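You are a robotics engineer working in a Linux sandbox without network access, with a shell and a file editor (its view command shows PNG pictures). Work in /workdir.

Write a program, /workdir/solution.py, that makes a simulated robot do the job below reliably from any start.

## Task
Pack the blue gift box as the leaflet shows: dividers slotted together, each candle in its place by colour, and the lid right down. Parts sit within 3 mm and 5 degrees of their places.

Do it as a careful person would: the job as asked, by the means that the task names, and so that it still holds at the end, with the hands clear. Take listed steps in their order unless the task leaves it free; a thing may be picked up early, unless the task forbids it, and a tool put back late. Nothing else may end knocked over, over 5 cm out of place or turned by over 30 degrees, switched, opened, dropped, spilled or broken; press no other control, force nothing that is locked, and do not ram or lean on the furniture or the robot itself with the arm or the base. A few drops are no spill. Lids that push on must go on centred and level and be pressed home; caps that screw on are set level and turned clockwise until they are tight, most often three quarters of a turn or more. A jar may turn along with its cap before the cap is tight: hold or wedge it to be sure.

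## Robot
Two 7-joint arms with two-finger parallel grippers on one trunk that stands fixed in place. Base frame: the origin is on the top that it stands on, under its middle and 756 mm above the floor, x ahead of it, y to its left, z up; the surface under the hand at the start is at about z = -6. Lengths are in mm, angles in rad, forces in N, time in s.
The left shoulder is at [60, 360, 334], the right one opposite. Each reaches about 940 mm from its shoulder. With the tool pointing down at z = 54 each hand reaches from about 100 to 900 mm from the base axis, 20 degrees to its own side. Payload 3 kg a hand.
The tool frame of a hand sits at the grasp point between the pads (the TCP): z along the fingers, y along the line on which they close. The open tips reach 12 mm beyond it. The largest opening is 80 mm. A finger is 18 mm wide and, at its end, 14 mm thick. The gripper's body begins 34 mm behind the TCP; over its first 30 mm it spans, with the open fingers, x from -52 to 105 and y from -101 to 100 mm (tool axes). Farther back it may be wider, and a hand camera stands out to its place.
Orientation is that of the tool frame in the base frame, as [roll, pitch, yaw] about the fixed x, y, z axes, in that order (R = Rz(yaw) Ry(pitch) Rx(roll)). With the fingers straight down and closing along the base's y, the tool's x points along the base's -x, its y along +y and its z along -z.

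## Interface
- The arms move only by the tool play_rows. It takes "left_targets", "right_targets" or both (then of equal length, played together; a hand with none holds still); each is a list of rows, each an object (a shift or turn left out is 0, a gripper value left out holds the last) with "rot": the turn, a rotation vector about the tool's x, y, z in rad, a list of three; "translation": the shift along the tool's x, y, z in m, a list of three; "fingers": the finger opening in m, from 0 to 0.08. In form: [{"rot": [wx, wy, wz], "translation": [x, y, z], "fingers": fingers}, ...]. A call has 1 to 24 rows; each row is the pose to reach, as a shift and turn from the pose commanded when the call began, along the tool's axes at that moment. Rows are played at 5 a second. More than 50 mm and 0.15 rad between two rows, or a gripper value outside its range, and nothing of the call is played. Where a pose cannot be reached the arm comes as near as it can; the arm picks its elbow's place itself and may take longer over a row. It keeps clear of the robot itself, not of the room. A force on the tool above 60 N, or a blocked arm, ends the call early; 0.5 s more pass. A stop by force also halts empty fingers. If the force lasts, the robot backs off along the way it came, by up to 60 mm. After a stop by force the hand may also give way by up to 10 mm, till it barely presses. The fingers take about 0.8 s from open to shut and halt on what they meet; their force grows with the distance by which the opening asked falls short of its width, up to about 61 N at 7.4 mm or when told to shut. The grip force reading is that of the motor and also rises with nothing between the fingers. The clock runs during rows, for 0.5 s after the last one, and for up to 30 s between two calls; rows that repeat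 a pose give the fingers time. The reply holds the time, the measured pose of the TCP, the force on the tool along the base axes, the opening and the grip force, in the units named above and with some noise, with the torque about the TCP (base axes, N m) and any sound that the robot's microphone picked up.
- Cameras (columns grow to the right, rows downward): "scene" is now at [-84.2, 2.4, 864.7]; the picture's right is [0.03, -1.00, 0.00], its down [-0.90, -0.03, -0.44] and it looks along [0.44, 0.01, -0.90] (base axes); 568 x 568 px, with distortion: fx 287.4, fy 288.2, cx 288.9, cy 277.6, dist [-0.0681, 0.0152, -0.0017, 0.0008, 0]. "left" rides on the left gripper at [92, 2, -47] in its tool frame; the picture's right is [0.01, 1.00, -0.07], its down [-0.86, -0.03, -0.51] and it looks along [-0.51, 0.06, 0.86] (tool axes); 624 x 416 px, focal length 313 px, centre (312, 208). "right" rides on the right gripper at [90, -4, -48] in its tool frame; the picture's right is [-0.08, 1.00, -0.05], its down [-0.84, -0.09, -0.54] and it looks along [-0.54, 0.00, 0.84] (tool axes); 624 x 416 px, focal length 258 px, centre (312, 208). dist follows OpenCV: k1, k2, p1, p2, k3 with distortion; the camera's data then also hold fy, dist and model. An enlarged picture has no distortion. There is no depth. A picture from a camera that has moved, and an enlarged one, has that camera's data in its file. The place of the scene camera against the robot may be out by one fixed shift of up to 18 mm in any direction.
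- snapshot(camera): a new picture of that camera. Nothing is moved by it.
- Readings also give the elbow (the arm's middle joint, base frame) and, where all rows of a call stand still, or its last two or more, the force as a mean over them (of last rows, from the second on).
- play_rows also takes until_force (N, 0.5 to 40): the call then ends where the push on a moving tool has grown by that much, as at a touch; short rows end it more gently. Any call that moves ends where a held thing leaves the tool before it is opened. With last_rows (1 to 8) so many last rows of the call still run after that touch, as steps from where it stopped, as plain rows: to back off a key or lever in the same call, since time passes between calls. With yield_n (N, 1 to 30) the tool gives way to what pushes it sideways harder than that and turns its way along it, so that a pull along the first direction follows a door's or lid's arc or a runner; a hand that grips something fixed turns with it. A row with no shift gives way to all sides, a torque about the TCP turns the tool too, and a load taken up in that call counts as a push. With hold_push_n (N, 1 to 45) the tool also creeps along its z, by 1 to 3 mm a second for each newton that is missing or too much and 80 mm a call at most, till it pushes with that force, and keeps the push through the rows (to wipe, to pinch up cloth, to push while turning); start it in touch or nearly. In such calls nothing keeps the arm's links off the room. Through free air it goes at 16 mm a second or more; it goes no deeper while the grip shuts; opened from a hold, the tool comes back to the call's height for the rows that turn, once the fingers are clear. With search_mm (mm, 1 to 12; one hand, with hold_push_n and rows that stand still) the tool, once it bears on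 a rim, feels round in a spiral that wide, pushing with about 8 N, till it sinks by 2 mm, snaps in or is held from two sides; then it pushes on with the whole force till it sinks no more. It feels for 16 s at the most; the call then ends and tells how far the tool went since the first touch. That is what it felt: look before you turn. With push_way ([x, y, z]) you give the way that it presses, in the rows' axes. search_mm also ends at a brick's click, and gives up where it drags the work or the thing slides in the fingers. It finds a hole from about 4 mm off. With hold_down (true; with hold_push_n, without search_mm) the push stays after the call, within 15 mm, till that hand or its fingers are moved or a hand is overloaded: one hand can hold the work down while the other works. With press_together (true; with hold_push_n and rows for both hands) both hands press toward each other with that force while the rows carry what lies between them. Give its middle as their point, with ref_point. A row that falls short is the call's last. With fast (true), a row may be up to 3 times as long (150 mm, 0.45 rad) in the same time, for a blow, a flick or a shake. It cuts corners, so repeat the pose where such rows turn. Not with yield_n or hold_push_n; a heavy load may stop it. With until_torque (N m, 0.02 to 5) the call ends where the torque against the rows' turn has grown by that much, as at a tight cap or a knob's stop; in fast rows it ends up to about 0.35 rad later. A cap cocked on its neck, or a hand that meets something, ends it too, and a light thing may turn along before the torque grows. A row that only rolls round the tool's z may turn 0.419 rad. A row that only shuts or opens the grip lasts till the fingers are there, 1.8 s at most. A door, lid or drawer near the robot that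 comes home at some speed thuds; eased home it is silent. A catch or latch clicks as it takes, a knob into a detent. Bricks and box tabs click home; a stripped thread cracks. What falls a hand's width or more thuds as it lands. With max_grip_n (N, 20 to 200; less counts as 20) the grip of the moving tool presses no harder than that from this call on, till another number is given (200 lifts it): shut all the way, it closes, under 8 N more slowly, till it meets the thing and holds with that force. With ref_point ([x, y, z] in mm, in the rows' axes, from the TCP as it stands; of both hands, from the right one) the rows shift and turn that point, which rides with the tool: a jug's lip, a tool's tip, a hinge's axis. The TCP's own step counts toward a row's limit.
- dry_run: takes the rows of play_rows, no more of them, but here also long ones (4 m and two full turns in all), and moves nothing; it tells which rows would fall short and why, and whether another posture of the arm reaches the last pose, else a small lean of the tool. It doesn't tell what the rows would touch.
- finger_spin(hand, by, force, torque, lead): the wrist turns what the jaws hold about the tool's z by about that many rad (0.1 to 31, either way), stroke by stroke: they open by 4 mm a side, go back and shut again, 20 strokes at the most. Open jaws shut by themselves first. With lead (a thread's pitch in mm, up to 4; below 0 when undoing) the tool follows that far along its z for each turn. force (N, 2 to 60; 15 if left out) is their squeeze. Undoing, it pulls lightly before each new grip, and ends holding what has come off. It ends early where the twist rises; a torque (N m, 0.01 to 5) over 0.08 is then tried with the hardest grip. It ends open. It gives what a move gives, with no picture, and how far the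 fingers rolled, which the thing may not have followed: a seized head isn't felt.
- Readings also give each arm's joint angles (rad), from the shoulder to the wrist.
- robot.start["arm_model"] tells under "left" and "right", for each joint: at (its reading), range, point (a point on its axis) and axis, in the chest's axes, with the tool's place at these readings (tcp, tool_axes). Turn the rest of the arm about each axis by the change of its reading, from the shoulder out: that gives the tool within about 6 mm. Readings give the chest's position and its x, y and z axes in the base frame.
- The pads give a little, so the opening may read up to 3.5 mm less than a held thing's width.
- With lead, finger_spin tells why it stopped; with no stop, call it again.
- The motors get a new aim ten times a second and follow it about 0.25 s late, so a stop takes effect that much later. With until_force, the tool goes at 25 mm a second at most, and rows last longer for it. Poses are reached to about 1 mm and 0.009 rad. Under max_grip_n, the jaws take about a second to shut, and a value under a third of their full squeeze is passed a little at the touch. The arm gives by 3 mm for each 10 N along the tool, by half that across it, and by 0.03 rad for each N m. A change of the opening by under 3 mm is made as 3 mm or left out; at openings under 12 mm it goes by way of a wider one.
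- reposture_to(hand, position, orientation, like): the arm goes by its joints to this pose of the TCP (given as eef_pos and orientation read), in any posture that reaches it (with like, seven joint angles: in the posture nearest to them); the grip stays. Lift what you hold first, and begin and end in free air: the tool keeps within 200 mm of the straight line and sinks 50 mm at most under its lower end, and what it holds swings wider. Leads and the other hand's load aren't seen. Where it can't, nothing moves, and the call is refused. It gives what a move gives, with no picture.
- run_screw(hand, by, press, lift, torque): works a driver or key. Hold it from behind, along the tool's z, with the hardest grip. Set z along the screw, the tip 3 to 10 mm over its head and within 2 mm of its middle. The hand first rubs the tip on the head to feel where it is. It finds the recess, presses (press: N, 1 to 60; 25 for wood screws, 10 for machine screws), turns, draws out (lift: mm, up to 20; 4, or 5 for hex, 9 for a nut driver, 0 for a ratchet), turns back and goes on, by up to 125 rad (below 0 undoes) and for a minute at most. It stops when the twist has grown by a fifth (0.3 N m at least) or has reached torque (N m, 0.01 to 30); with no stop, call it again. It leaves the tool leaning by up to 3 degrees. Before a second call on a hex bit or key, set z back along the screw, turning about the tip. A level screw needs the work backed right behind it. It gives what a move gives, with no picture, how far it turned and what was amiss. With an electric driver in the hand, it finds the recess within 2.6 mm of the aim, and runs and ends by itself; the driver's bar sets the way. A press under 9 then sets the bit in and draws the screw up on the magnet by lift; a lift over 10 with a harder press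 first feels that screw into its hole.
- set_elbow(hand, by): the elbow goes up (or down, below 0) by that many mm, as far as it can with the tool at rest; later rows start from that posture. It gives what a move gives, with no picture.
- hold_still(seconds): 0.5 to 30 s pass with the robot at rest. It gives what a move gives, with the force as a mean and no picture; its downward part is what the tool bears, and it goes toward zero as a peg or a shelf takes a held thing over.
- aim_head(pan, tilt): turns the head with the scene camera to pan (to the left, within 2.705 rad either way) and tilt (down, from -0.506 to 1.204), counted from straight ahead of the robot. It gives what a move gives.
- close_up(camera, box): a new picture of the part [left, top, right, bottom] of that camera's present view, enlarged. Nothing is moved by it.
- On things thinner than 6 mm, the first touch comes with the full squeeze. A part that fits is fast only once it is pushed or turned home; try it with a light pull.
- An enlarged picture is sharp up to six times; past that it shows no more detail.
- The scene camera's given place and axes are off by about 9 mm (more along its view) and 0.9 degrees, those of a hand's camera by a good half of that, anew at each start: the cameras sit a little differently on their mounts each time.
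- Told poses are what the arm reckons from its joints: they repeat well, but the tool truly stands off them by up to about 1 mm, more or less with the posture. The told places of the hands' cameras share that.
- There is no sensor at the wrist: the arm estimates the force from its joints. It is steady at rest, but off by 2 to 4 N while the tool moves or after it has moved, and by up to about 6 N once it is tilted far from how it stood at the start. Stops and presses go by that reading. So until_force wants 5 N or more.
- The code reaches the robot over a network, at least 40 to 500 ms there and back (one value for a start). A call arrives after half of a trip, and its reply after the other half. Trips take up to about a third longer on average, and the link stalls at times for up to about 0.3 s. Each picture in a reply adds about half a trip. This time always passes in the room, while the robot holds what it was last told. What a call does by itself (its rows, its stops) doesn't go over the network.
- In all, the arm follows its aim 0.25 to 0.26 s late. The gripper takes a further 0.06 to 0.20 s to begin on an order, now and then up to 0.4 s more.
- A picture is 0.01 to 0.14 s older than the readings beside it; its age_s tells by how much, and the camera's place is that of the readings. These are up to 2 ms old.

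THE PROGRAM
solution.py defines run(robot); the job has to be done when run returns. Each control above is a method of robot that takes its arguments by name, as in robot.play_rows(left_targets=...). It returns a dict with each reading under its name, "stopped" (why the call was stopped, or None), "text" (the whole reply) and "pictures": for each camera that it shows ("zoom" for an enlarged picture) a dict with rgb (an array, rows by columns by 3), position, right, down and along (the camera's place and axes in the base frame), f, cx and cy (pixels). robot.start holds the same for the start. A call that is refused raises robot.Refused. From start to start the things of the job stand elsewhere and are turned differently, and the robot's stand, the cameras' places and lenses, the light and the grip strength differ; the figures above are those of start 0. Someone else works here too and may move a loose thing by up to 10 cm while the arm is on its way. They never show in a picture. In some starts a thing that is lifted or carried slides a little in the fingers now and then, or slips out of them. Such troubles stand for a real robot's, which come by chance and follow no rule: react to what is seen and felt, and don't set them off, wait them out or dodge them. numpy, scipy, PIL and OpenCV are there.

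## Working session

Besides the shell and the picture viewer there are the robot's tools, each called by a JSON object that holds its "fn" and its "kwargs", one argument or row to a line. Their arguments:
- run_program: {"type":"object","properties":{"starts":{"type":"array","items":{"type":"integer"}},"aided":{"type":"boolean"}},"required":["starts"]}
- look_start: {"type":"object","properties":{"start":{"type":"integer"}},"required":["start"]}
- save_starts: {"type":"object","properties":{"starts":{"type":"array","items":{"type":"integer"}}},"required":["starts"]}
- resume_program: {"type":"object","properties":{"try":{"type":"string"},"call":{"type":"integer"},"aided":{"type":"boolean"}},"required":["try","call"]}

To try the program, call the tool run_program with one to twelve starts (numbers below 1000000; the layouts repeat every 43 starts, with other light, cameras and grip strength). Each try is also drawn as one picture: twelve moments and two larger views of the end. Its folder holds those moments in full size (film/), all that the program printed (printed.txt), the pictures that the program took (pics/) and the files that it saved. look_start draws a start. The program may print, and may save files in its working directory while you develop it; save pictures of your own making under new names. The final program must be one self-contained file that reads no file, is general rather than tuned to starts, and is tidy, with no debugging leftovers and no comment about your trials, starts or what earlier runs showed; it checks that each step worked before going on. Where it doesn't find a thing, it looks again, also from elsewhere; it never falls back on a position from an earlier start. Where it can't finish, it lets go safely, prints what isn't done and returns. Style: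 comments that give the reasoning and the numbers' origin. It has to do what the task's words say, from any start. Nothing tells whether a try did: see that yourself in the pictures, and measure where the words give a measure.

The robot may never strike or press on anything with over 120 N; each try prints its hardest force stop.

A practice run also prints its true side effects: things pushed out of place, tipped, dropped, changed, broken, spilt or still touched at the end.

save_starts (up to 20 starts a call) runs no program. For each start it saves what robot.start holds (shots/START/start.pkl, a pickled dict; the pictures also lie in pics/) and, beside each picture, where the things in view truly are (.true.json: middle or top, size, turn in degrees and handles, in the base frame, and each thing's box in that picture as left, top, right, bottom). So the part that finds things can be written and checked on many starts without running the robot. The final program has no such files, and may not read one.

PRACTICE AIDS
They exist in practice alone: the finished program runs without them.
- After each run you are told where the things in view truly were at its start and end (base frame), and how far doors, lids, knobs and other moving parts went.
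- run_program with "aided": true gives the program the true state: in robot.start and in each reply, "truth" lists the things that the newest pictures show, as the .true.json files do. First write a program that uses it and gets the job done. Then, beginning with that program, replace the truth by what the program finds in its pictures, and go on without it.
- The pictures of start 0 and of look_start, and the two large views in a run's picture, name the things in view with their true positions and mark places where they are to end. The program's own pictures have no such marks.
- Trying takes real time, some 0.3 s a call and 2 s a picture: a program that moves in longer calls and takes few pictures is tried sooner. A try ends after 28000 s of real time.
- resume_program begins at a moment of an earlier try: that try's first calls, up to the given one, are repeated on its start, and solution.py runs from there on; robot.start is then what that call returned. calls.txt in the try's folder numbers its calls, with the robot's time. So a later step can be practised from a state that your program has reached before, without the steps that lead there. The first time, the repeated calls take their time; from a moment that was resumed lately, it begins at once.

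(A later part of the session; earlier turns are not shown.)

```bash
cd /workdir && ls && wc -l dev/p*.py && cat mk.sh && cat dev/ed.py
```

```text
dev
m.png
m2.png
mk.sh
mont.py
pics
runs
shots
show_truth.py
solution.py
start0
truth_all.txt
   232 dev/p1_geom.py
   283 dev/p2_arm.py
   292 dev/p3_sight.py
   205 dev/p4_parts.py
   418 dev/p5_bench.py
   712 dev/p6_job.py
    23 dev/probe1.py
    28 dev/probe2.py
  2193 total
#!/bin/sh
cd /workdir; cat dev/p1_geom.py dev/p2_arm.py dev/p3_sight.py dev/p4_parts.py dev/p5_bench.py dev/p6_job.py $1 > solution.py; python3 -c "import ast;ast.parse(open('solution.py').read())"; wc -l solution.py
def sub(f, *pairs):
    p='/workdir/dev/'+f+'.py'; s=open(p).read()
    for a,b in zip(pairs[::2],pairs[1::2]):
        assert s.count(a)==1,(f,s.count(a),a[:80])
        s=s.replace(a,b)
    open(p,'w').write(s)
def cut(f,a,b,new):
    p='/workdir/dev/'+f+'.py'; s=open(p).read()
    assert s.count(a)==1,(f,s.count(a),a)
    i=s.index(a); j=s.index(b,i+1) if b else len(s)
    open(p,'w').write(s[:i]+new+s[j:])
```

```bash
cd /workdir && cat dev/p5_bench.py
```

```text
# --------------------------------------------------------------- the bench
# Limits on a thing's support. A thing that is there has 0.7 to 1; chance edges give up to 0.55.
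SURE, LIKELY, GONE = 0.75, 0.58, 0.4


def lens_matrix(picture):
    return np.array([[picture["f"], 0, picture["cx"]], [0, picture.get("fy", picture["f"]), picture["cy"]], [0, 0, 1]])


def distortion(picture):
    return np.array(picture.get("dist", np.zeros(5)), float)


def around(point, half):
    return np.array([point[:2] - half, point[:2] + half])


def margin(points, by):
    return (np.asarray(points, float)[:, None] + by * np.r_[np.eye(3), -np.eye(3)]).reshape(-1, 3)


def overlap(one, other):
    """Whether two things would fill the same room: a point well inside one is within 3 mm of the
    other. The small parts may lie in the box and in the rack."""
    pairs = (one, other), (other, one)
    if any(a.shape in (BOX, RACK) and b.shape.marks for a, b in pairs):
        return False
    return any(clearance((a.corners + a.middle) / 2, 0, [b.hull]) < 3 for a, b in pairs)


def bare(colours):
    """Where a plan view has the bench's own hue, in light or shade."""
    return (np.hypot(colours @ RED, colours @ BLUE) < 0.06) & (abs(colours @ LIGHT) < 0.6)


def mark_strengths(view, part, hiders):
    """How plainly each of a part's marks that is in sight shows as a line under 3 mm wide."""
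    for mark in part.shape.marks:
        mark = carry(part.scaled, mark)
        if view.shows(mark, [part.hull, *hiders]).all():
            across = unit(np.cross(mark[-1] - mark[0], view.eye - mark[0]))
            profile = view.colours(mark[:, None] + np.outer(np.linspace(-4, 4, 33), across)).mean(0)
            left, middle, right = profile[:-16], profile[8:-8], profile[16:]
            yield (np.minimum(strength(middle - left, ANY), strength(middle - right, ANY))
                   - strength(left - right, ANY) / 2).max()


class Bench:
    """What is known of the bench and the things on it, and the looking that keeps it true."""

    def __init__(self, rig):
        self.rig = rig
        self.height = -6.0  # as the robot's description has it, until the box's foot is measured
        self.corrections = {camera: np.eye(4) for camera in rig.lenses}
        self.things = [Thing(shape) for shape in (BOX, RACK, LID, LEAFLET, LONG, SHORT, *CANDLES.values())
                       for _ in range(shape.count)]
        self.box, self.rack, self.lid, self.leaflet = self.things[:4]
        self.rack_filled = False
        self.cloth, self.board = [], []
        self.mistakes = []  # finds that a closer look didn't bear out
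        self.hints = []     # finds that were too weak to go by
        first = rig.lenses["scene"]
        straight = cv2.undistort(np.asarray(first["rgb"]), lens_matrix(first), distortion(first), None,
                                 lens_matrix(dict(first, fy=first["f"])))
        self.first_view = self.view("scene", dict(first, rgb=straight))
        self.find_outline()

    def view(self, camera, picture):
        arms = self.rig.arms.values()
        return View(picture, self.corrections[camera], np.vstack([POLE[:3], *(np.r_[arm.body(), arm.column] for arm in arms)]))

    def look(self, camera, points=None):
        """A new picture, enlarged as far as the points and the lens (six times) allow."""
        lens = self.rig.lenses[camera]
        size = np.array(np.shape(lens["rgb"])[1::-1], float)
        low, high = 0 * size, size
        if points is not None:
            arm = self.rig.arms.get(camera)
            frame = arm.tool @ arm.mount if arm else told_pose(lens) @ self.corrections[camera]
            local = np.maximum(carry(inv(frame), points), [-np.inf, -np.inf, 1])
            pixels = cv2.projectPoints(local, np.zeros(3), np.zeros(3), lens_matrix(lens), distortion(lens))[0][:, 0]
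            low, high = np.clip(pixels.min(0), 0, size), np.clip(pixels.max(0), 0, size)
        half = size / 2 * max(*(high - low) / size, 1 / 6)
        middle = np.clip((low + high) / 2, half, size - half)
        reply = self.rig.call("close_up", camera=camera, box=np.r_[middle - half, middle + half].tolist())
        return self.view(camera, reply["pictures"]["zoom"])

    def plan_view(self, view):
        """A scene picture from above: places, and colours against the bench's own, which is
        taken between the arms' feet, where little stands."""
        grid = np.stack(np.meshgrid(np.arange(-140, 1000, 4), np.arange(-900, 900, 4), self.height, indexing="ij"), -1)[:, :, 0]
        colours = cv2.GaussianBlur(view.colours(grid), (0, 0), 1)
        colours -= np.median(colours[(abs(grid[..., :2] - [150, 0]) < [70, 200]).all(-1)], axis=0)
        colours[~view.holds(view.project(grid))] = -3  # black
        return grid, colours

    def find_outline(self):
        """Fences the arms in round the bench. A wall stands at its far edge, and tall shelves
        stand against its left end from 90 mm ahead of its near edge backward."""
        grid, colours = self.plan_view(self.first_view)
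        pieces = ndimage.label(ndimage.binary_opening(bare(colours), iterations=3))[0]
        ahead = pieces[(abs(grid[..., :2] - [300, 0]) < [300, 480]).all(-1)]
        middle, sides, degrees = cv2.minAreaRect(np.float32(grid[np.isin(pieces, ahead[ahead > 0])][:, :2]))
        self.outline = cv2.boxPoints((middle, sides, degrees))
        frame = flat(*middle, 0, np.radians((degrees + 45) % 90 - 45))
        depth, width = carry(inv(frame), np.c_[self.outline, np.zeros(4)]).max(0)[:2]
        walls = np.array([[-1, 0, 0, depth - 20], [1, 0, 0, depth + 300], [0, -1, 0, width + 250], [0, 1, 0, width + 250]])
        self.fence = moved(frame, [*walls[:, None], block([-1e3, width - 25, -1e3], [115 - depth, 2e3, 2e3])])

    def find_cloth(self):
        """The yellowest patch over 70 mm wide is the heap of cloth, unless it is the wood round
        the rack or the lid. It is kept clear of as a mound 150 mm high."""
        grid, colours = self.plan_view(self.first_view)
        warm = ndimage.binary_closing(colours @ YELLOW > 0.3, iterations=2) & (grid[..., 0] > 100)
        pieces, count = ndimage.label(ndimage.binary_opening(warm, cv2.getStructuringElement(cv2.MORPH_ELLIPSE, (17, 17))))
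        self.cloth = []
        if not count:
            return
        places = grid[pieces == 1 + np.argmax(ndimage.mean(colours @ (YELLOW - RED / 2), pieces, range(1, count + 1)))]
        if all(np.linalg.norm(places.mean(0) - thing.middle) > 200 for thing in (self.rack, self.lid) if thing.trust):
            mound = drum(0, self.height, self.height + 150)
            mound[:16, 2] = 0.4
            mound[:16, 3] = -(places @ mound[:16, :3].T).max(0) - 20
            self.cloth = [mound / np.linalg.norm(mound[:, :3], axis=1, keepdims=True)]

    def find_board(self):
        """Finds the outline of the board under the lid, starting from the middle of the wood round it."""
        view = self.look("scene", margin([self.lid.middle], 260))
        grid, colours = self.plan_view(view)
        wood = np.float32(colours @ RED > 0.2) * (np.linalg.norm(grid - self.lid.middle, axis=-1) < 260)
        share = cv2.blur(wood, (68, 68))
        middle, best = grid[share > 0.95 * share.max()].mean(0), LIKELY
        for yaw in (-0.2, 0, 0.2):
            board = Thing(LID_BOARD, flat(*middle))

            def setter(x):
                board.frame = flat(*middle) @ flat(x[0], x[1], 0, yaw + x[2]) @ np.diag([1 + x[3], 1 + x[4], 1, 1])

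            adjust([(view, board)], setter, [40, 40, 0.2, 0.1, 0.1], 35, lambda _: self.hiders())
            trust = support([view], board, self.hiders()) or 0
            if trust > best:
                best, self.board = trust, [block([-139, -136, 0], [139, 136, BOARD + 1]) @ np.linalg.inv(board.frame)]

    def clearings(self, part):
        """The roomiest places of bare bench, where a part can be put down."""
        zone = np.array([[60, -480], [600, 480]])
        view = self.look("scene", list(itertools.product(*zone.T, [self.height])))
        grid, colours = self.plan_view(view)
        free = ndimage.binary_closing(bare(colours)) & ((grid[..., :2] > zone[0]) & (grid[..., :2] < zone[1])).all(-1)
        free &= clearance(grid[:, :, None] + 8 * Z, 0, self.solids()[1:]) > 0
        room, places = 4 * ndimage.distance_transform_edt(free), []
        while room.max() > part.shape.radius and len(places) < 4:
            places.append(grid[np.unravel_index(room.argmax(), room.shape)])
            room[np.linalg.norm(grid - places[-1], axis=-1) < 100] = 0
        return places

    def known(self, *but):
        return [thing for thing in self.things if thing.trust and thing not in but]

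    def hiders(self, *but):
        return [solid for thing in self.known(*but) for solid in thing.solids]

    def solids(self, *but):
        """What the arms keep clear of. Until they are found, the boards may be anywhere, and
        the leaflet anywhere along the wall."""
        standing = [thing for thing in self.known(*but) if not isinstance(thing.holder, Arm)]
        ground = self.height + (1 if self.board and self.rack.trust else BOARD)
        out = [np.array([[0, 0, 1, -ground]]), *self.board, *self.fence, *self.cloth]
        if not self.leaflet.trust:
            out.append(np.r_[self.fence[0] - [0, 0, 0, 240], [[0, 0, 1, -LEAFLET.high[2]]]])
        return out + [solid for thing in standing for solid in thing.solids]

    def move(self, thing, frame):
        """Notes a thing's new pose; what it holds has gone along."""
        for held in self.things:
            if held.holder is thing:
                held.frame = frame @ inv(thing.frame) @ held.frame
        thing.frame = frame

    def lose(self, thing):
        self.mistakes.append(Thing(thing.shape, thing.frame))
        thing.trust = 0.0

    def ground(self, thing):
        """The height of what a thing rests on: the bench, a board or the rack."""
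        if thing.lodged:
            return thing.foot
        rack, board = ([solid] * bool(self.rack.trust) for solid in self.rack.solids)
        spot = np.array([[*thing.middle[:2], self.height + BOARD / 2]])
        if thing.shape.marks and clearance(spot + BOARD * Z, 0, rack) < 0:
            return self.rack.corners[:, 2].max()
        return self.height + BOARD * (thing.shape is RACK or clearance(spot, 0, self.board + board) < 0)

    def fit_resting(self, view, thing, hiders, reach):
        """One view tells a thing's distance only to some percent. Within that, the thing is taken
        to rest on the ground, which makes its place much more exact. Returns its support."""
        lodging = self.ground(thing)
        trust = fit([view], thing, hiders, reach) or 0
        way = thing.middle - view.eye
        slide = ((lodging if thing.lodged else self.ground(thing)) - thing.foot) / way[2]
        if trust < GONE or abs(slide) > 0.05:
            return trust
        thing.frame = shift(*way * slide) @ thing.frame
        return max(trust, fit([view], thing, hiders, 3, rise=0.1) or 0)

    def refit(self, view, thing, reach):
        """Measures a thing near where it was, and returns whether it is still there."""
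        trial = copy.copy(thing)
        trust = self.fit_resting(view, trial, self.hiders(thing), reach)
        if trust >= LIKELY:
            self.move(thing, trial.frame)
            thing.trust = max(thing.trust, trust)
        return trust >= LIKELY

    def locate(self, views, part):
        """Finds a part near its last place from views from several sides, however it lies or
        leans. It is lost if it isn't there."""
        shape, hiders, best = part.shape, self.hiders(part), Thing(part.shape)

        def is_free(thing):
            return not any(overlap(thing, other) for other in self.known(part, self.box, self.leaflet) if shape is not LID)

        def guesses():
            yield views[0], Thing(shape, part.frame)
            for level, view in itertools.product((BOARD, RIM), views):
                chart = Chart(view, around(part.middle, 60), 2.5, 1.1 * shape.radius)
                things = chart.things(shape, self.height + level, np.linspace(0, np.pi / 2, 5), (0, 2 * np.pi))
                yield from zip([view] * 3, filter(is_free, things))

        for view, thing in guesses():
            fit([view], thing, hiders, 6, 0.1)
            thing.trust = fit(views, thing, hiders, 8, 0.2) or 0
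            if thing.trust > best.trust and is_free(thing):
                best = thing
            if best.trust >= SURE:
                break
        if best.trust < LIKELY:
            return self.lose(part)
        part.frame, part.trust, part.lodged = best.frame, best.trust, True

    def find_top(self, views, part):
        """Turns a part's frame over if its marks are at the other end. Returns whether the views
        tell: a mark has a strength of 0.1 or more, a plain place hardly any."""
        other_way, hiders = Thing(part.shape, part.frame @ part.shape.upended()), self.hiders(part)
        top, foot = (np.mean([found for view in views for found in mark_strengths(view, way, hiders)] or [FAINTEST])
                     for way in (part, other_way))
        print("marks", top, foot)
        if foot > top:
            part.frame = other_way.frame
        return abs(top - foot) > FAINTEST / 2

    def measure(self, views, part, guesses, pivot, spread):
        """Measures the box and a part together, so that what the cameras' poses err by drops out.
        Most often the part is right at the first guess. If not, it is sought round each guess in
        turn, moved about the pivot by some `spread`, until it fits in all views. Returns its support."""
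        box, results = self.box, []
        box_frame = raised(box.frame, self.height - box.foot)
        cameras = [(view, view.frame) for view in views[1:]]
        for guess, share in [(guesses[0], 0.15)] + [(guess, 1) for guess in guesses]:
            def setter(x, guess=guess):
                self.move(box, box_frame @ flat(*x[:4]))
                part.frame = pivot @ twist(x[4:10]) @ inv(pivot) @ guess
                for (view, frame), six in zip(cameras, x[10:].reshape(-1, 6)):
                    view.frame = about(box_frame[:3, 3], twist(six)) @ frame

            x = adjust(list(itertools.product(views, (box, part))), setter,
                       [5, 5, 1, 0.05, *np.multiply(spread, share)] + ([1.5] * 3 + [0.004] * 3) * len(cameras), 5, self.hiders)
            trusts = [trust for view in views if (trust := support([view], part, self.hiders(part))) is not None] or [0]
            # A pose has to be plainly the better one if it means that the part has moved.
            results.append((np.sum(np.subtract(trusts, LIKELY)) / len(views) - 0.09 * share, np.mean(trusts), setter, x))
            if share == 1 and min(trusts) > (LIKELY + SURE) / 2:
                break
        _, trust, restore, x = max(results, key=lambda result: result[0])
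        restore(x)
        box_trust = support(views, box, self.hiders(box))
        if box_trust is not None and box_trust < (GONE + LIKELY) / 2:
            box.trust = 0.0
            raise Trouble("the box isn't where it was")
        return trust

    def check(self, view):
        """Counts the loose things as lost that a view shows to be gone."""
        for thing in self.known(self.leaflet):
            if thing.holder is None and view.grain(thing.middle) < 2:
                hiders = self.hiders(thing)
                trust = support([view], thing, hiders)
                if trust is not None and trust < GONE and (fit([view], Thing(thing.shape, thing.frame), hiders, 8) or 0) < GONE:
                    thing.trust = 0.0

    def candidates(self, chart, shape):
        """The likeliest guesses for a shape, each fitted, with its support as its trust."""
        view, reach = chart.view, 3.2 * chart.cell
        settled = [thing for thing in self.known() if thing.trust >= SURE and getattr(thing.holder, "shape", None) is not shape]
        hiders = [solid for thing in settled for solid in thing.solids]

        def grounded(thing):
            way = thing.middle - view.eye
            return Thing(shape, shift(*way * (self.ground(thing) - thing.foot) / way[2]) @ thing.frame)

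        def possible(thing):
            return (cv2.pointPolygonTest(self.outline, thing.middle[:2], False) > 0
                    and view.shows(thing.middle[None] + Z, hiders)[0] and not any(overlap(thing, other) for other in settled))

        for tip in shape.tips:
            things = map(grounded, chart.things(shape, self.height + shape.level, [tip], shape.turns))
            for thing in itertools.islice(filter(possible, things), 2 + shape.count):
                contents = []
                if shape in (BOX, RACK):
                    # They look the same both ways round, and keep the nearer way with what they hold.
                    old = self.box if shape is BOX else self.rack
                    thing.frame = thing.frame @ turn(Z * np.pi * (old.frame[:3, 0] @ thing.frame[:3, 0] < 0))
                    contents = moved(thing.frame @ inv(old.frame), [held.hull for held in self.things if held.holder is old])
                if shape is LEAFLET:
                    thing.trust = fit([view], thing, hiders, reach, 0.03) or 0
                else:
                    thing.trust = self.fit_resting(view, thing, hiders + contents, reach)
                doubted = any(wrong.shape is shape and overlap(wrong, thing) for wrong in self.mistakes)
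                if thing.trust >= (SURE if doubted else LIKELY):
                    yield thing
                elif thing.trust > GONE / 2:
                    self.hints.append(thing)

    def seek(self, view, zone, shapes):
        """Looks in a zone for those things of the shapes that are lost or doubtful."""
        def open_things(shape):
            return [thing for thing in self.things if thing.shape is shape and thing.holder is None and thing.trust < SURE]

        shapes = [shape for shape in shapes if open_things(shape)]
        if not shapes:
            return
        radius = max(shape.radius for shape in shapes)
        chart = Chart(view, zone, max(2.5, radius / 42), 1.1 * radius)
        found = [thing for shape in shapes for thing in self.candidates(chart, shape)]
        for new in sorted(found, key=lambda thing: -thing.trust):
            own = open_things(new.shape)
            rivals = [thing for thing in self.known() if thing.holder not in own and overlap(thing, new)]
            old = min(own, key=lambda thing: (thing not in rivals, thing.trust), default=None)
            if old and all(thing.trust < new.trust and thing.holder is None for thing in (old, *rivals)):
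                for thing in rivals:
                    thing.trust = 0.0
                self.move(old, new.frame)
                old.trust, old.lodged = new.trust, False

    def review(self, view, zone):
        self.check(view)
        self.seek(view, zone, [BOX, LID, RACK])
        self.seek(view, zone, [*CANDLES.values()] + [*DIVIDERS] * self.rack_filled)

    def half(self, side):
        """The zone of the bench ahead of the robot and to one side."""
        low, high = self.outline.min(0), self.outline.max(0)
        return np.array([[70, -90 if side > 0 else low[1]], [high[0] - 60, high[1] if side > 0 else 90]])

    def survey(self, side):
        (x0, y0), (x1, y1) = zone = self.half(side)
        self.review(self.look("scene", list(itertools.product([x0, x1], [y0, y1], [self.height]))), zone)

    def fill_rack(self):
        """Enters the dividers as standing in the rack's grooves, 2.6 mm over its foot."""
        if self.rack.frame[0, 1] > 0:
            self.rack.frame = self.rack.frame @ turn(Z * np.pi)
        for thing, y in zip([thing for thing in self.things if thing.shape in DIVIDERS], GROOVES):
            thing.frame = self.rack.frame @ shift(0, y * thing.scale, 2.6 * thing.scale)
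            thing.holder, thing.trust = self.rack, SURE
        self.rack_filled = True

    def read_leaflet(self, camera):
        """The candles' colours in the leaflet's step 4: back row, then front row, each from the
        left. None unless each is plain to see and each colour comes twice."""
        wax = np.array([[132, 216], [156, 211], [179, 205], [123, 200], [146, 195], [169, 190]])  # mm on the sheet
        spots = wax[:, None] + list(itertools.product(range(-6, 7, 2), range(-3, 4, 2)))
        spots = carry(SHEET, np.pad(spots, ((0, 0), (0, 0), (0, 1))))
        view = self.look(camera, margin(self.leaflet.corners, 20))
        sheet = Thing(LEAFLET, self.leaflet.frame)
        if (fit([view], sheet, self.hiders(self.leaflet), 20, 0.03) or 0) < LIKELY:
            return None
        spots = carry(sheet.frame, spots)
        if not view.shows(spots[:, 0]).all():
            return None
        colours = np.median(view.colours(spots), axis=1)
        likes = np.array([likeness(colours, colour) for colour in CANDLES])
        order = [list(CANDLES)[i] for i in likes.argmax(0)]
        return order if likes.max(0).min() > 0.15 and sorted(order) == sorted([*CANDLES] * 2) else None

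    def calibrate(self, sightings):
        """Finds how the cameras truly sit, the set's scale and the bench's height from views of
        the box. `sightings` holds (camera, view, the box as fitted in that view alone)."""
        cameras = list(dict.fromkeys(camera for camera, _, _ in sightings))
        begin, box, before = sightings[0][2].frame, Thing(BOX), dict(self.corrections)
        begin, scale = flat(*begin[:3, 3], yaw_of(begin)), Thing.set_scale
        pairs = [(view, box) for _, view, _ in sightings]
        traces = [trace(view, seen, [], 2) for _, view, seen in sightings]
        corrections = {}

        def setter(x):
            box.frame, Thing.set_scale = begin @ flat(*x[:4]), scale + x[4]
            corrections.update({camera: before[camera] @ twist(six) for camera, six in zip(cameras, x[5:].reshape(-1, 6))})
            for camera, view, _ in sightings:
                view.frame = view.told @ corrections[camera]

        # The cameras' spreads are those of the robot's description.
        spread = np.r_[20, 20, 20, 0.05, 0.03,
                       np.ravel([[14] * 3 + [0.016] * 3 if camera == "scene" else [5] * 3 + [0.009] * 3 for camera in cameras])]
        x = np.zeros(len(spread))
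        for reach in (30, 10, 4, 2):
            x = solve(pairs, traces, setter, spread, x, reach)
        adjust(pairs, setter, spread, 2, lambda _: self.hiders(self.box), x)
        if min(support([view], box, self.hiders(self.box)) or 0 for view, _ in pairs) < GONE:
            Thing.set_scale = scale
            raise Trouble("the views of the box don't agree")
        self.corrections.update(corrections)
        for arm in self.rig.arms.values():
            arm.mount = arm.mount @ inv(before[arm.name]) @ self.corrections[arm.name]
        self.box.frame, self.height = box.frame, box.frame[2, 3]
        self.first_view.frame = self.first_view.told @ self.corrections["scene"]
        self.find_outline()
```

```bash
cd /workdir && sed -n 1,400p dev/p6_job.py
```

```text
# ------------------------------------------------------------------- grips

CARRY = 95   # a carried part's foot over the bench: 20 mm over the lid's bow, the highest part
REGRIP = 6   # the cost of a grip that has to be changed before the part can be packed

Grip = collections.namedtuple("Grip", "drawback tool width force", defaults=[40])  # `tool` is in the part's frame
Reach = collections.namedtuple("Reach", "cost arm frame grip opening posture")  # of a part at `frame`


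@functools.cache
def likenesses(shape):
    """The turns after which a part is the same."""
    count = 24 if isinstance(shape, Candle) else 2
    return np.array([turn(Z * 2 * np.pi * k / count) for k in range(count)])


def packing_grips(shape):
    """The grips from above that a part can be packed with, upright or tilted along the fingers'
    faces. A candle stands 17 mm out of the box, so the tips' lower corner may reach 13.5 mm down."""
    scale = Thing.set_scale
    if shape is LID:
        places, height, width = [0], LID_TOP * scale + 14, 18 * scale   # by the knot: it is too wide for the jaws
    elif shape is LONG:
        places, height, width = [0, -42, 42, -52, 52], CARD * scale - 3, 2
    elif shape is SHORT:
        places, height, width = [-15, 15, -27, 27], CARD * scale - 3, 2   # beside the long one that it crosses
    else:
        places, height, width = [0], WAX * scale - 1.5, 2 * WAX_RADIUS * scale
    return [Grip(4 * abs(tilt) + abs(x) / 25,
                 shift(x * scale, 0, height + 12 * np.cos(tilt) + 9 * abs(np.sin(tilt)) - 12) @ DOWN @ turn(Y * tilt), width)
            for tilt in np.linspace(-1, 1, 11) for x in places]


@functools.cache
def other_grips(shape):
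    """Grips for a part that lies, stands on its head or stands awkwardly. A candle is taken
    across and firmly, less deep where it lies low, or by its two ends; a divider by an end, or
    where it lies flat by its two edges, as gently as the jaws can."""
    scale, tops = Thing.set_scale, packing_grips(shape)
    if shape is LID:
        return tops
    grips = tops + [grip._replace(tool=shape.upended() @ grip.tool) for grip in tops]
    for side in (1, -1):
        def at(x, z, tilt):
            return shift(side * x, 0, z * scale) @ DOWN @ turn(Y * side * tilt)

        if shape in DIVIDERS:
            end = shape.high[0] * scale - 12
            grips += [Grip(2 * tilt, at(end + 6, CARD - 6, tilt), 2) for tilt in (1.0, 1.15, 1.3)]
            grips += [Grip(abs(x) / 30, shift(x, 0, CARD / 2 * scale) @ turn(X * side * np.pi / 2) @ shift(0, 0, -16), CARD * scale, 20)
                      for x in np.linspace(-end, end, 6)]
            continue
        grips.append(Grip(5, at(15, WAX / 2, np.pi / 2), WAX * scale))
        for short, z, notch in itertools.product((3, 7, 10), range(0, 50, 7), range(-18, 19)):
            tool = at(short, z, np.pi / 2 + notch / 16)
            axis = carry(inv(tool), np.outer(np.arange(WAX * scale), Z))
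            touch = np.flatnonzero((abs(axis[:, 0]) < 9) & (abs(axis[:, 2] - 2) < 8))  # where the pads lie on it
            if len(touch) >= 6:
                # Held far from its middle it swivels by its own weight. Every third notch of
                # tilt will mostly do; those between are for tight corners.
                drawback = short / 8 + 20 / len(touch) + abs(touch.mean() - 21) / 7 - 1 + 4 * bool(notch % 3)
                grips.append(Grip(drawback, tool, 2 * WAX_RADIUS * scale, 60))
    # The gripper's body, 34 mm behind the TCP, has to stay off the part.
    return [grip for grip in grips if carry(inv(grip.tool), shape.rows[:, :3] * scale)[:, 2].min() > -31]


class Planner:
    """Chooses hand, grip and postures for a part. Costs are as in Chain.strain: under 2 is easy."""

    def __init__(self, bench, part, seats):
        self.bench, self.part, self.seats = bench, part, seats
        self.others, self.all = bench.solids(part), bench.solids()
        self.packing_costs = functools.cache(self.packing_costs)

    def reach(self, arm, frames, grip, opening, way, room, limit):
        """The easiest way to have a grip, or its like, on the part at one of the frames, with the
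        hand `room` mm clear of other things; `way(tool, mm)` leads away from there. None if all
        cost more than the limit."""
        frames = np.reshape([frame @ likenesses(self.part.shape) for frame in frames], (-1, 4, 4))
        frames = frames[(frames @ grip.tool)[:, 2, 2] < -0.2]
        rooms = np.full(len(frames), np.inf)
        for by in (0, 12, 30, HOVER):
            if len(frames):
                rooms = np.minimum(rooms, arm.hand_room(way(frames @ grip.tool, by), self.others, opening))
                frames, rooms = frames[rooms > room], rooms[rooms > room]
        best = None
        for frame, room in zip(frames, rooms):
            tool = frame @ grip.tool
            cost = 3 * np.exp(-room / 3) + 2 * arm.failures_near(tool)
            if cost + 0.3 < limit:
                strain, posture = arm.plan([way(tool, HOVER), tool], self.all)
                if cost + strain < limit:
                    limit = cost + strain
                    best = Reach(limit, arm, frame, grip, opening, posture)
        return best

    def take(self, arm, grip, limit):
        return (self.reach(arm, [self.part.frame], grip, grip.width + 16, backed, 1, limit)
                or self.reach(arm, [self.part.frame], grip, grip.width + 10, backed, 1, limit))

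    def put(self, arm, grip, frames, room, limit=20):
        return self.reach(arm, frames, grip, max(13, grip.width + 6), raised, room, limit)

    def packing_costs(self, arm):
        """(cost, grip) for the grips with which an arm can pack the part with ease."""
        puts = (self.put(arm, grip, self.seats, 2, 6) for grip in packing_grips(self.part.shape))
        return [(put.cost + put.grip.drawback, put.grip) for put in puts if put]

    def receptions(self, giver, held):
        """(cost, likeness, grip), cheapest first: the packing grips that the other hand has room
        for while the part is held."""
        sames, options = likenesses(self.part.shape), []
        hand = carry_spheres(held.tool, hand_spheres(held.width + 16, giver.mount))
        for cost, grip in self.packing_costs(giver.other):
            other = hand_spheres(grip.width + 16, giver.other.mount)
            rooms = np.min([sphere_gap(*swept(backed(sames @ grip.tool, by), other), hand) - more
                            for by, more in ((0, 0), (20, 0), (HOVER, ELBOW_ROOM))], axis=0)
            options += [(cost + 8 * np.exp(-room / 8), same, grip) for room, same in zip(rooms, sames) if room > 3]
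        return sorted(options, key=lambda option: option[0])

    def fetch(self):
        """(take, put): how a hand can take the part, and with that grip put it in a seat.
        Either is None where there is no such way."""
        shape, best, limit = self.part.shape, (None, None), 40
        options = ([(grip.drawback, grip, True) for grip in packing_grips(shape)]
                   + [(grip.drawback + REGRIP, grip, False) for grip in other_grips(shape)])
        options.sort(key=lambda option: option[0])
        for (cost, grip, packs), arm in itertools.product(options, self.bench.rig.arms.values()):
            # A hand that reaches far across drives the other arm from its own ground.
            cost += (min(0, arm.side * self.part.middle[1]) / 140) ** 2
            take = cost + 1.5 < limit and self.take(arm, grip, limit - cost - 1)
            if not take:
                continue
            cost += take.cost
            if packs:
                put = self.put(arm, grip, self.seats, 2, limit - cost)
                cost += put.cost if put else np.inf
            else:
                put = None
                cost += min([option[0] / 2 for option in self.receptions(arm, grip)] + [REGRIP])
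            if cost < limit:
                best, limit = (take, put), cost
        return best

    def exchange(self, giver):
        """(give, take): how the other hand can take the part over in the air, with a grip that it
        can be packed with. None if there is no way."""
        taker, held, best, limit = giver.other, Grip(0, giver.grip, giver.width), None, 25
        for outlay, same, grip in self.receptions(giver, held)[:10]:
            for frame in self.meetings(giver, held.tool, same @ grip.tool):
                tool = frame @ same @ grip.tool
                cost = outlay + 3 * taker.failures_near(tool) + tool[2, 3] / 100  # low is better, should it fall
                if cost + 2 > limit or min(giver.hand_room(frame @ held.tool, self.all, 80), taker.hand_room(tool, self.all, 80)) < 20:
                    continue
                strain, posture = giver.plan([frame @ held.tool, backed(frame @ held.tool, HOVER)], self.all)
                if cost + strain + 1 < limit:
                    _, centres, radii = giver.chain.links(posture)
                    more, other_posture = taker.plan([backed(tool, HOVER), tool], self.all, np.c_[centres[0], radii + ELBOW_ROOM - 20])
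                    if cost + strain + more < limit:
                        limit = cost + strain + more
                        best = (Reach(strain, giver, frame, held, held.width + 16, posture),
                                Reach(more, taker, frame @ same, grip, grip.width + 16, other_posture))
        return best

    def meetings(self, giver, first, second):
        """Frames for the part midway between the arms, such that the two tools on it (poses in
        its own frame) come from above, each from its own side."""
        across = unit(giver.side * (second - first)[:3, 2])
        ahead = unit(np.cross((first + second)[:3, 2] + 0.01 * first[:3, 0], across))
        between = pose(np.c_[ahead, across, np.cross(ahead, across)], (first + second)[:3, 3] / 2)
        return [shift(x, 0, self.bench.height + z) @ turn(Y * pitch) @ turn(X * roll) @ inv(between)
                for x, z in ((360, 170), (420, 280)) for pitch in (0, -0.6) for roll in (0, -0.4, 0.4)]

    def rest(self, arm):
        """How the held part can be stood up in a clearing, or failing that laid down there."""
        shape, places = self.part.shape, self.bench.clearings(self.part)
        for tip in (0, np.pi / 2, -np.pi / 2, np.pi):
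            yaws = [0] if isinstance(shape, Candle) and not tip else np.arange(0, np.pi, 0.4)
            frames = [flat(*place, yaw) @ shape.tipped(tip) for place in places for yaw in yaws]
            if put := self.put(arm, Grip(0, arm.grip, arm.width), frames, -3):
                return put
        raise Trouble(f"the {shape.name} can't be put down as it is held")


# ----------------------------------------------------------------- the job

TRIES = 12  # rounds without progress after which the job is given up


class Step:
    """One part's seat, as a pose in the box's frame, and the leaflet's picture that shows it.
    It is `checked` once its part was seen to sit there."""

    def __init__(self, picture, shape, x, y, z, yaw=0.0):
        self.picture, self.shape, self.part, self.checked = picture, shape, None, False
        self.seat = flat(*np.multiply([x * PITCH, y * PITCH, z], Thing.set_scale), yaw)


class Packer:
    def __init__(self, robot):
        self.rig = Rig(robot)
        self.bench = Bench(self.rig)
        self.arms = list(self.rig.arms.values())
        self.calibrated, self.steps = [], []
        self.fetches, self.insertions = collections.Counter(), collections.Counter()  # for each part
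        self.missing = set()  # things that were looked for in vain

    # Going about

    def go(self, arm, tool, posture):
        """Goes to a pose; if the other arm is in the way, that one makes room."""
        try:
            arm.travel(tool, posture, self.bench.solids())
        except Blocked:
            self.park(arm.other, arm.body(posture))
            arm.travel(tool, posture, self.bench.solids())

    def go_to_any(self, arm, tools, keep_off=NO_SPHERES):
        """Goes to the first of the poses that can be held with ease. Returns whether it did."""
        solids, beside = self.bench.solids(), np.r_[arm.other.body(), keep_off]
        for tool in tools:
            if arm.hand_room(tool, solids, 80) > 15:
                cost, posture = arm.plan([tool], solids, beside + [0, 0, 0, ELBOW_ROOM - 20])
                if cost < 6 and apart(arm.body(posture), beside) > ELBOW_ROOM:
                    with contextlib.suppress(Blocked):
                        arm.travel(tool, posture, solids)
                        if not arm.part and arm.gap < 75:
                            arm.fingers(80)  # out of its own camera's sight
                        return True
        return False

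    def park(self, arm, keep_off=NO_SPHERES):
        """High on its own side: out of the head's sight, with its own camera looking round its foot."""
        places = itertools.product((330, 480, 620), (320, 450), range(520, 200, -50))
        if not self.go_to_any(arm, [flat(x, arm.side * y, z, -arm.side * 2.2) @ DOWN for z, x, y in places], keep_off):
            raise Blocked(f"the {arm.name} arm can't get out of the way")

    def park_both(self):
        for arm in sorted(self.arms, key=lambda arm: -arm.side * arm.tool[1, 3]):
            with contextlib.suppress(Blocked):
                self.park(arm)

    def withdraw(self, arm):
        """The hands may start close to the wall and the leaflet: up and straight back comes first."""
        arm.line(raised(arm.aim, max(0, 330 - arm.aim[2, 3])), 40)
        arm.line(shift(min(0, 400 - arm.aim[0, 3]), 0, 0) @ arm.aim, 40)

    def send_camera(self, point, poses):
        """Sends an empty hand to the first of `poses(arm)` that it can get to: the hand nearer to a
        point if it can. Returns its camera's name, or None."""
        arms = sorted((arm for arm in self.arms if not arm.part), key=lambda arm: -arm.side * point[1])
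        for arm in arms:
            if arm.side * arm.other.tool[1, 3] > min(0, arm.side * point[1]) - 250:
                with contextlib.suppress(Blocked):
                    self.park(arm.other)
            if self.go_to_any(arm, poses(arm)):
                return arm.name
        return None

    # Finding things

    def overview(self, point):
        """Looks over the bench round a point with a hand's camera."""
        point = np.r_[point[:2], self.bench.height]
        camera = self.send_camera(point, lambda arm: [arm.looking(point, -arm.side * yaw, 380) for yaw in (2.2, 1.6, 0.8, 0)])
        if camera:
            self.bench.review(self.bench.look(camera), around(point, 200))

    def look_round(self, thing, border):
        """Close views of a thing from up to three sides, from where least of it is hidden."""
        bench, middle, views = self.bench, thing.middle, []
        spots, hiders = carry(thing.scaled, thing.shape.rows[::3, :3]), bench.hiders(thing)
        columns = np.vstack([arm.column for arm in self.arms])
        stands = (210, 0), (210, 0.3), (290, 0), (240, -0.35), (330, -0.45), (260, 0.9)  # distance and tilt

        def poses(arm):
            options = []
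            for yaw, (distance, tilt) in itertools.product(np.arange(0, 6.2, 0.35), stands):
                tool = arm.looking(middle, yaw + self.fetches[thing], distance, tilt)
                eye = (tool @ arm.mount)[:3, 3]
                new = min([0.8] + [np.linalg.norm(unit(eye - middle) - unit(view.eye - middle)) for view in views])
                if new > 0.3:
                    hidden = cuts(hiders, spots, eye - spots) | screened(columns, spots, eye)
                    options.append((hidden.mean() - new + distance / 400 + abs(tilt) / 3, tool))
            return [tool for _, tool in sorted(options, key=lambda option: option[0])]

        while len(views) < 3 and (camera := self.send_camera(middle, poses)):
            views.append(bench.look(camera, margin(thing.corners, border)))
        if not views:
            raise Trouble(f"no camera gets near the {thing.shape.name}")
        return views

    def examine(self, part):
        """Measures how a part lies and which way round. Returns whether it is there."""
        views = self.look_round(part, 45)
        self.bench.locate(views, part)
        if part.trust and part.shape.marks and not self.bench.find_top(views, part):
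            raise Trouble(f"it doesn't show which way round the {part.shape.name} is")
        return bool(part.trust)

    def search(self, found):
        """Looks from one place after another, until `found()`."""
        bench = self.bench
        self.park_both()
        for arm in self.arms:
            if bench.leaflet.trust < SURE:
                (_, y0), (x1, y1) = bench.half(arm.side)
                zone = [[x1 - 250, y0], [x1, y1]]
                bench.seek(bench.look("scene", margin([[x1 - 100, y, 130] for y in (y0, y1)], 170)), zone, [LEAFLET])
        for arm in self.arms:
            bench.survey(arm.side)
        for arm in self.arms:
            if not found():
                bench.review(bench.look(arm.name), bench.half(arm.side))
        bench.find_cloth()
        for x, y in ((200, 330), (330, 60), (480, 380), (130, 100), (300, 520)):
            for arm in self.arms:
                if not found():
                    self.overview(np.array([x, arm.side * y]))

    def find(self, thing):
        """Looks for a lost thing round its last place, then everywhere. A part that leans or has
        fallen into the box shows only weakly from afar, so the likeliest places get a close look."""
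        bench, last = self.bench, raised(thing.frame, self.bench.height + BOARD - thing.foot)
        bench.hints, seen_before = [], thing.middle[0] > 50
        if seen_before:
            self.overview(thing.middle)
        if seen_before and not thing.trust and thing.shape not in (BOX, RACK):
            thing.frame = last
            self.examine(thing)
        if not thing.trust:
            self.search(lambda: thing.trust)
        hints = sorted((hint for hint in bench.hints if hint.shape is thing.shape), key=lambda hint: -hint.trust)
        hints = [hint for i, hint in enumerate(hints) if not any(overlap(hint, better) for better in hints[:i])]
        for frame in [hint.frame for hint in hints[:3]] + [raised(bench.box.frame, LEDGE)]:
            if not thing.trust and thing.shape not in (BOX, RACK):
                thing.frame = frame
                self.examine(thing)
        if not thing.trust:
            self.missing.add(thing)
            raise Trouble(f"the {thing.shape.name} wasn't found")

    # Getting ready

    def sighting(self, camera):
        """A view of the box, with the box fitted to that view alone."""
        bench = self.bench
        view, yaw = bench.look(camera, margin(bench.box.corners, 30)), yaw_of(bench.box.frame)
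        chart = Chart(view, around(bench.box.middle, 50), 2.5, 1.1 * BOX.radius)
        for box in chart.things(BOX, bench.height, [0], (yaw - 0.12, yaw + 0.13))[:3]:
            if (fit([view], box, bench.hiders(bench.box), 8, 0.02) or 0) >= LIKELY:
                return [(camera, view, box)]
        return []

    def calibrate(self, arm):
        """The box is looked at from three sides, from afar and aslant: the turns show where the
        camera sits on the hand, the distances show the box's true size."""
        bench, sightings = self.bench, []
        for yaw, distance, tilt in ((2.4, 200, 0), (0.8, 200, 0), (-0.8, 200, 0), (0.8, 220, 0.45),
                                    (0.8, 340, 0), (1.6, 340, -0.4)):
            changes = sorted(itertools.product((0, -0.3, 0.3, -0.6, 0.6), (0, 60, 120, 200)),
                             key=lambda change: abs(change[0]) + change[1] / 150)
            if self.go_to_any(arm, [arm.looking(bench.box.middle, -arm.side * (yaw + more), distance + farther, tilt)
                                    for more, farther in changes]):
                sightings += self.sighting(arm.name)
            if len(sightings) == 1:  # already nearer the truth than the scene camera's guess
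                bench.box.frame = flat(*sightings[0][2].frame[:3, 3], yaw_of(sightings[0][2].frame))
        if len(sightings) > 1:  # even two make the next search better
            bench.calibrate(sightings + self.sighting("scene"))
        if len(sightings) < 5:
            bench.box.trust = bench.leaflet.trust = 0.0
            raise Trouble(f"the {arm.name} camera didn't see enough of the box")

    def read_leaflet(self):
        """Reads the candles' places with the head's camera, or failing that with a hand's."""
        bench = self.bench
        middle, yaw = carry(bench.leaflet.frame @ SHEET, [0, 148, 0]), yaw_of(bench.leaflet.frame) - np.pi / 2
        colours = bench.read_leaflet("scene")
        for distance in (340, 420):
            camera = not colours and self.send_camera(middle, lambda arm: [
                arm.looking(middle, yaw + more, distance, tilt) for more in (0, -0.5, 0.5, -1, 1) for tilt in (0, 0.25)])
            if camera:
                colours = bench.read_leaflet(camera)
        if not colours:
            raise Trouble("the leaflet couldn't be read")
        return colours

    def prepare(self):
        """Calibrates the cameras, finds the things and lists the leaflet's steps."""
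        bench = self.bench
        for arm in self.arms:
            if arm not in self.calibrated:
                if not (bench.box.trust and bench.leaflet.trust):
                    self.search(lambda: bench.box.trust)
                if not bench.box.trust:
                    raise Trouble("the box wasn't found")
                self.calibrate(arm)
                self.calibrated.append(arm)
```

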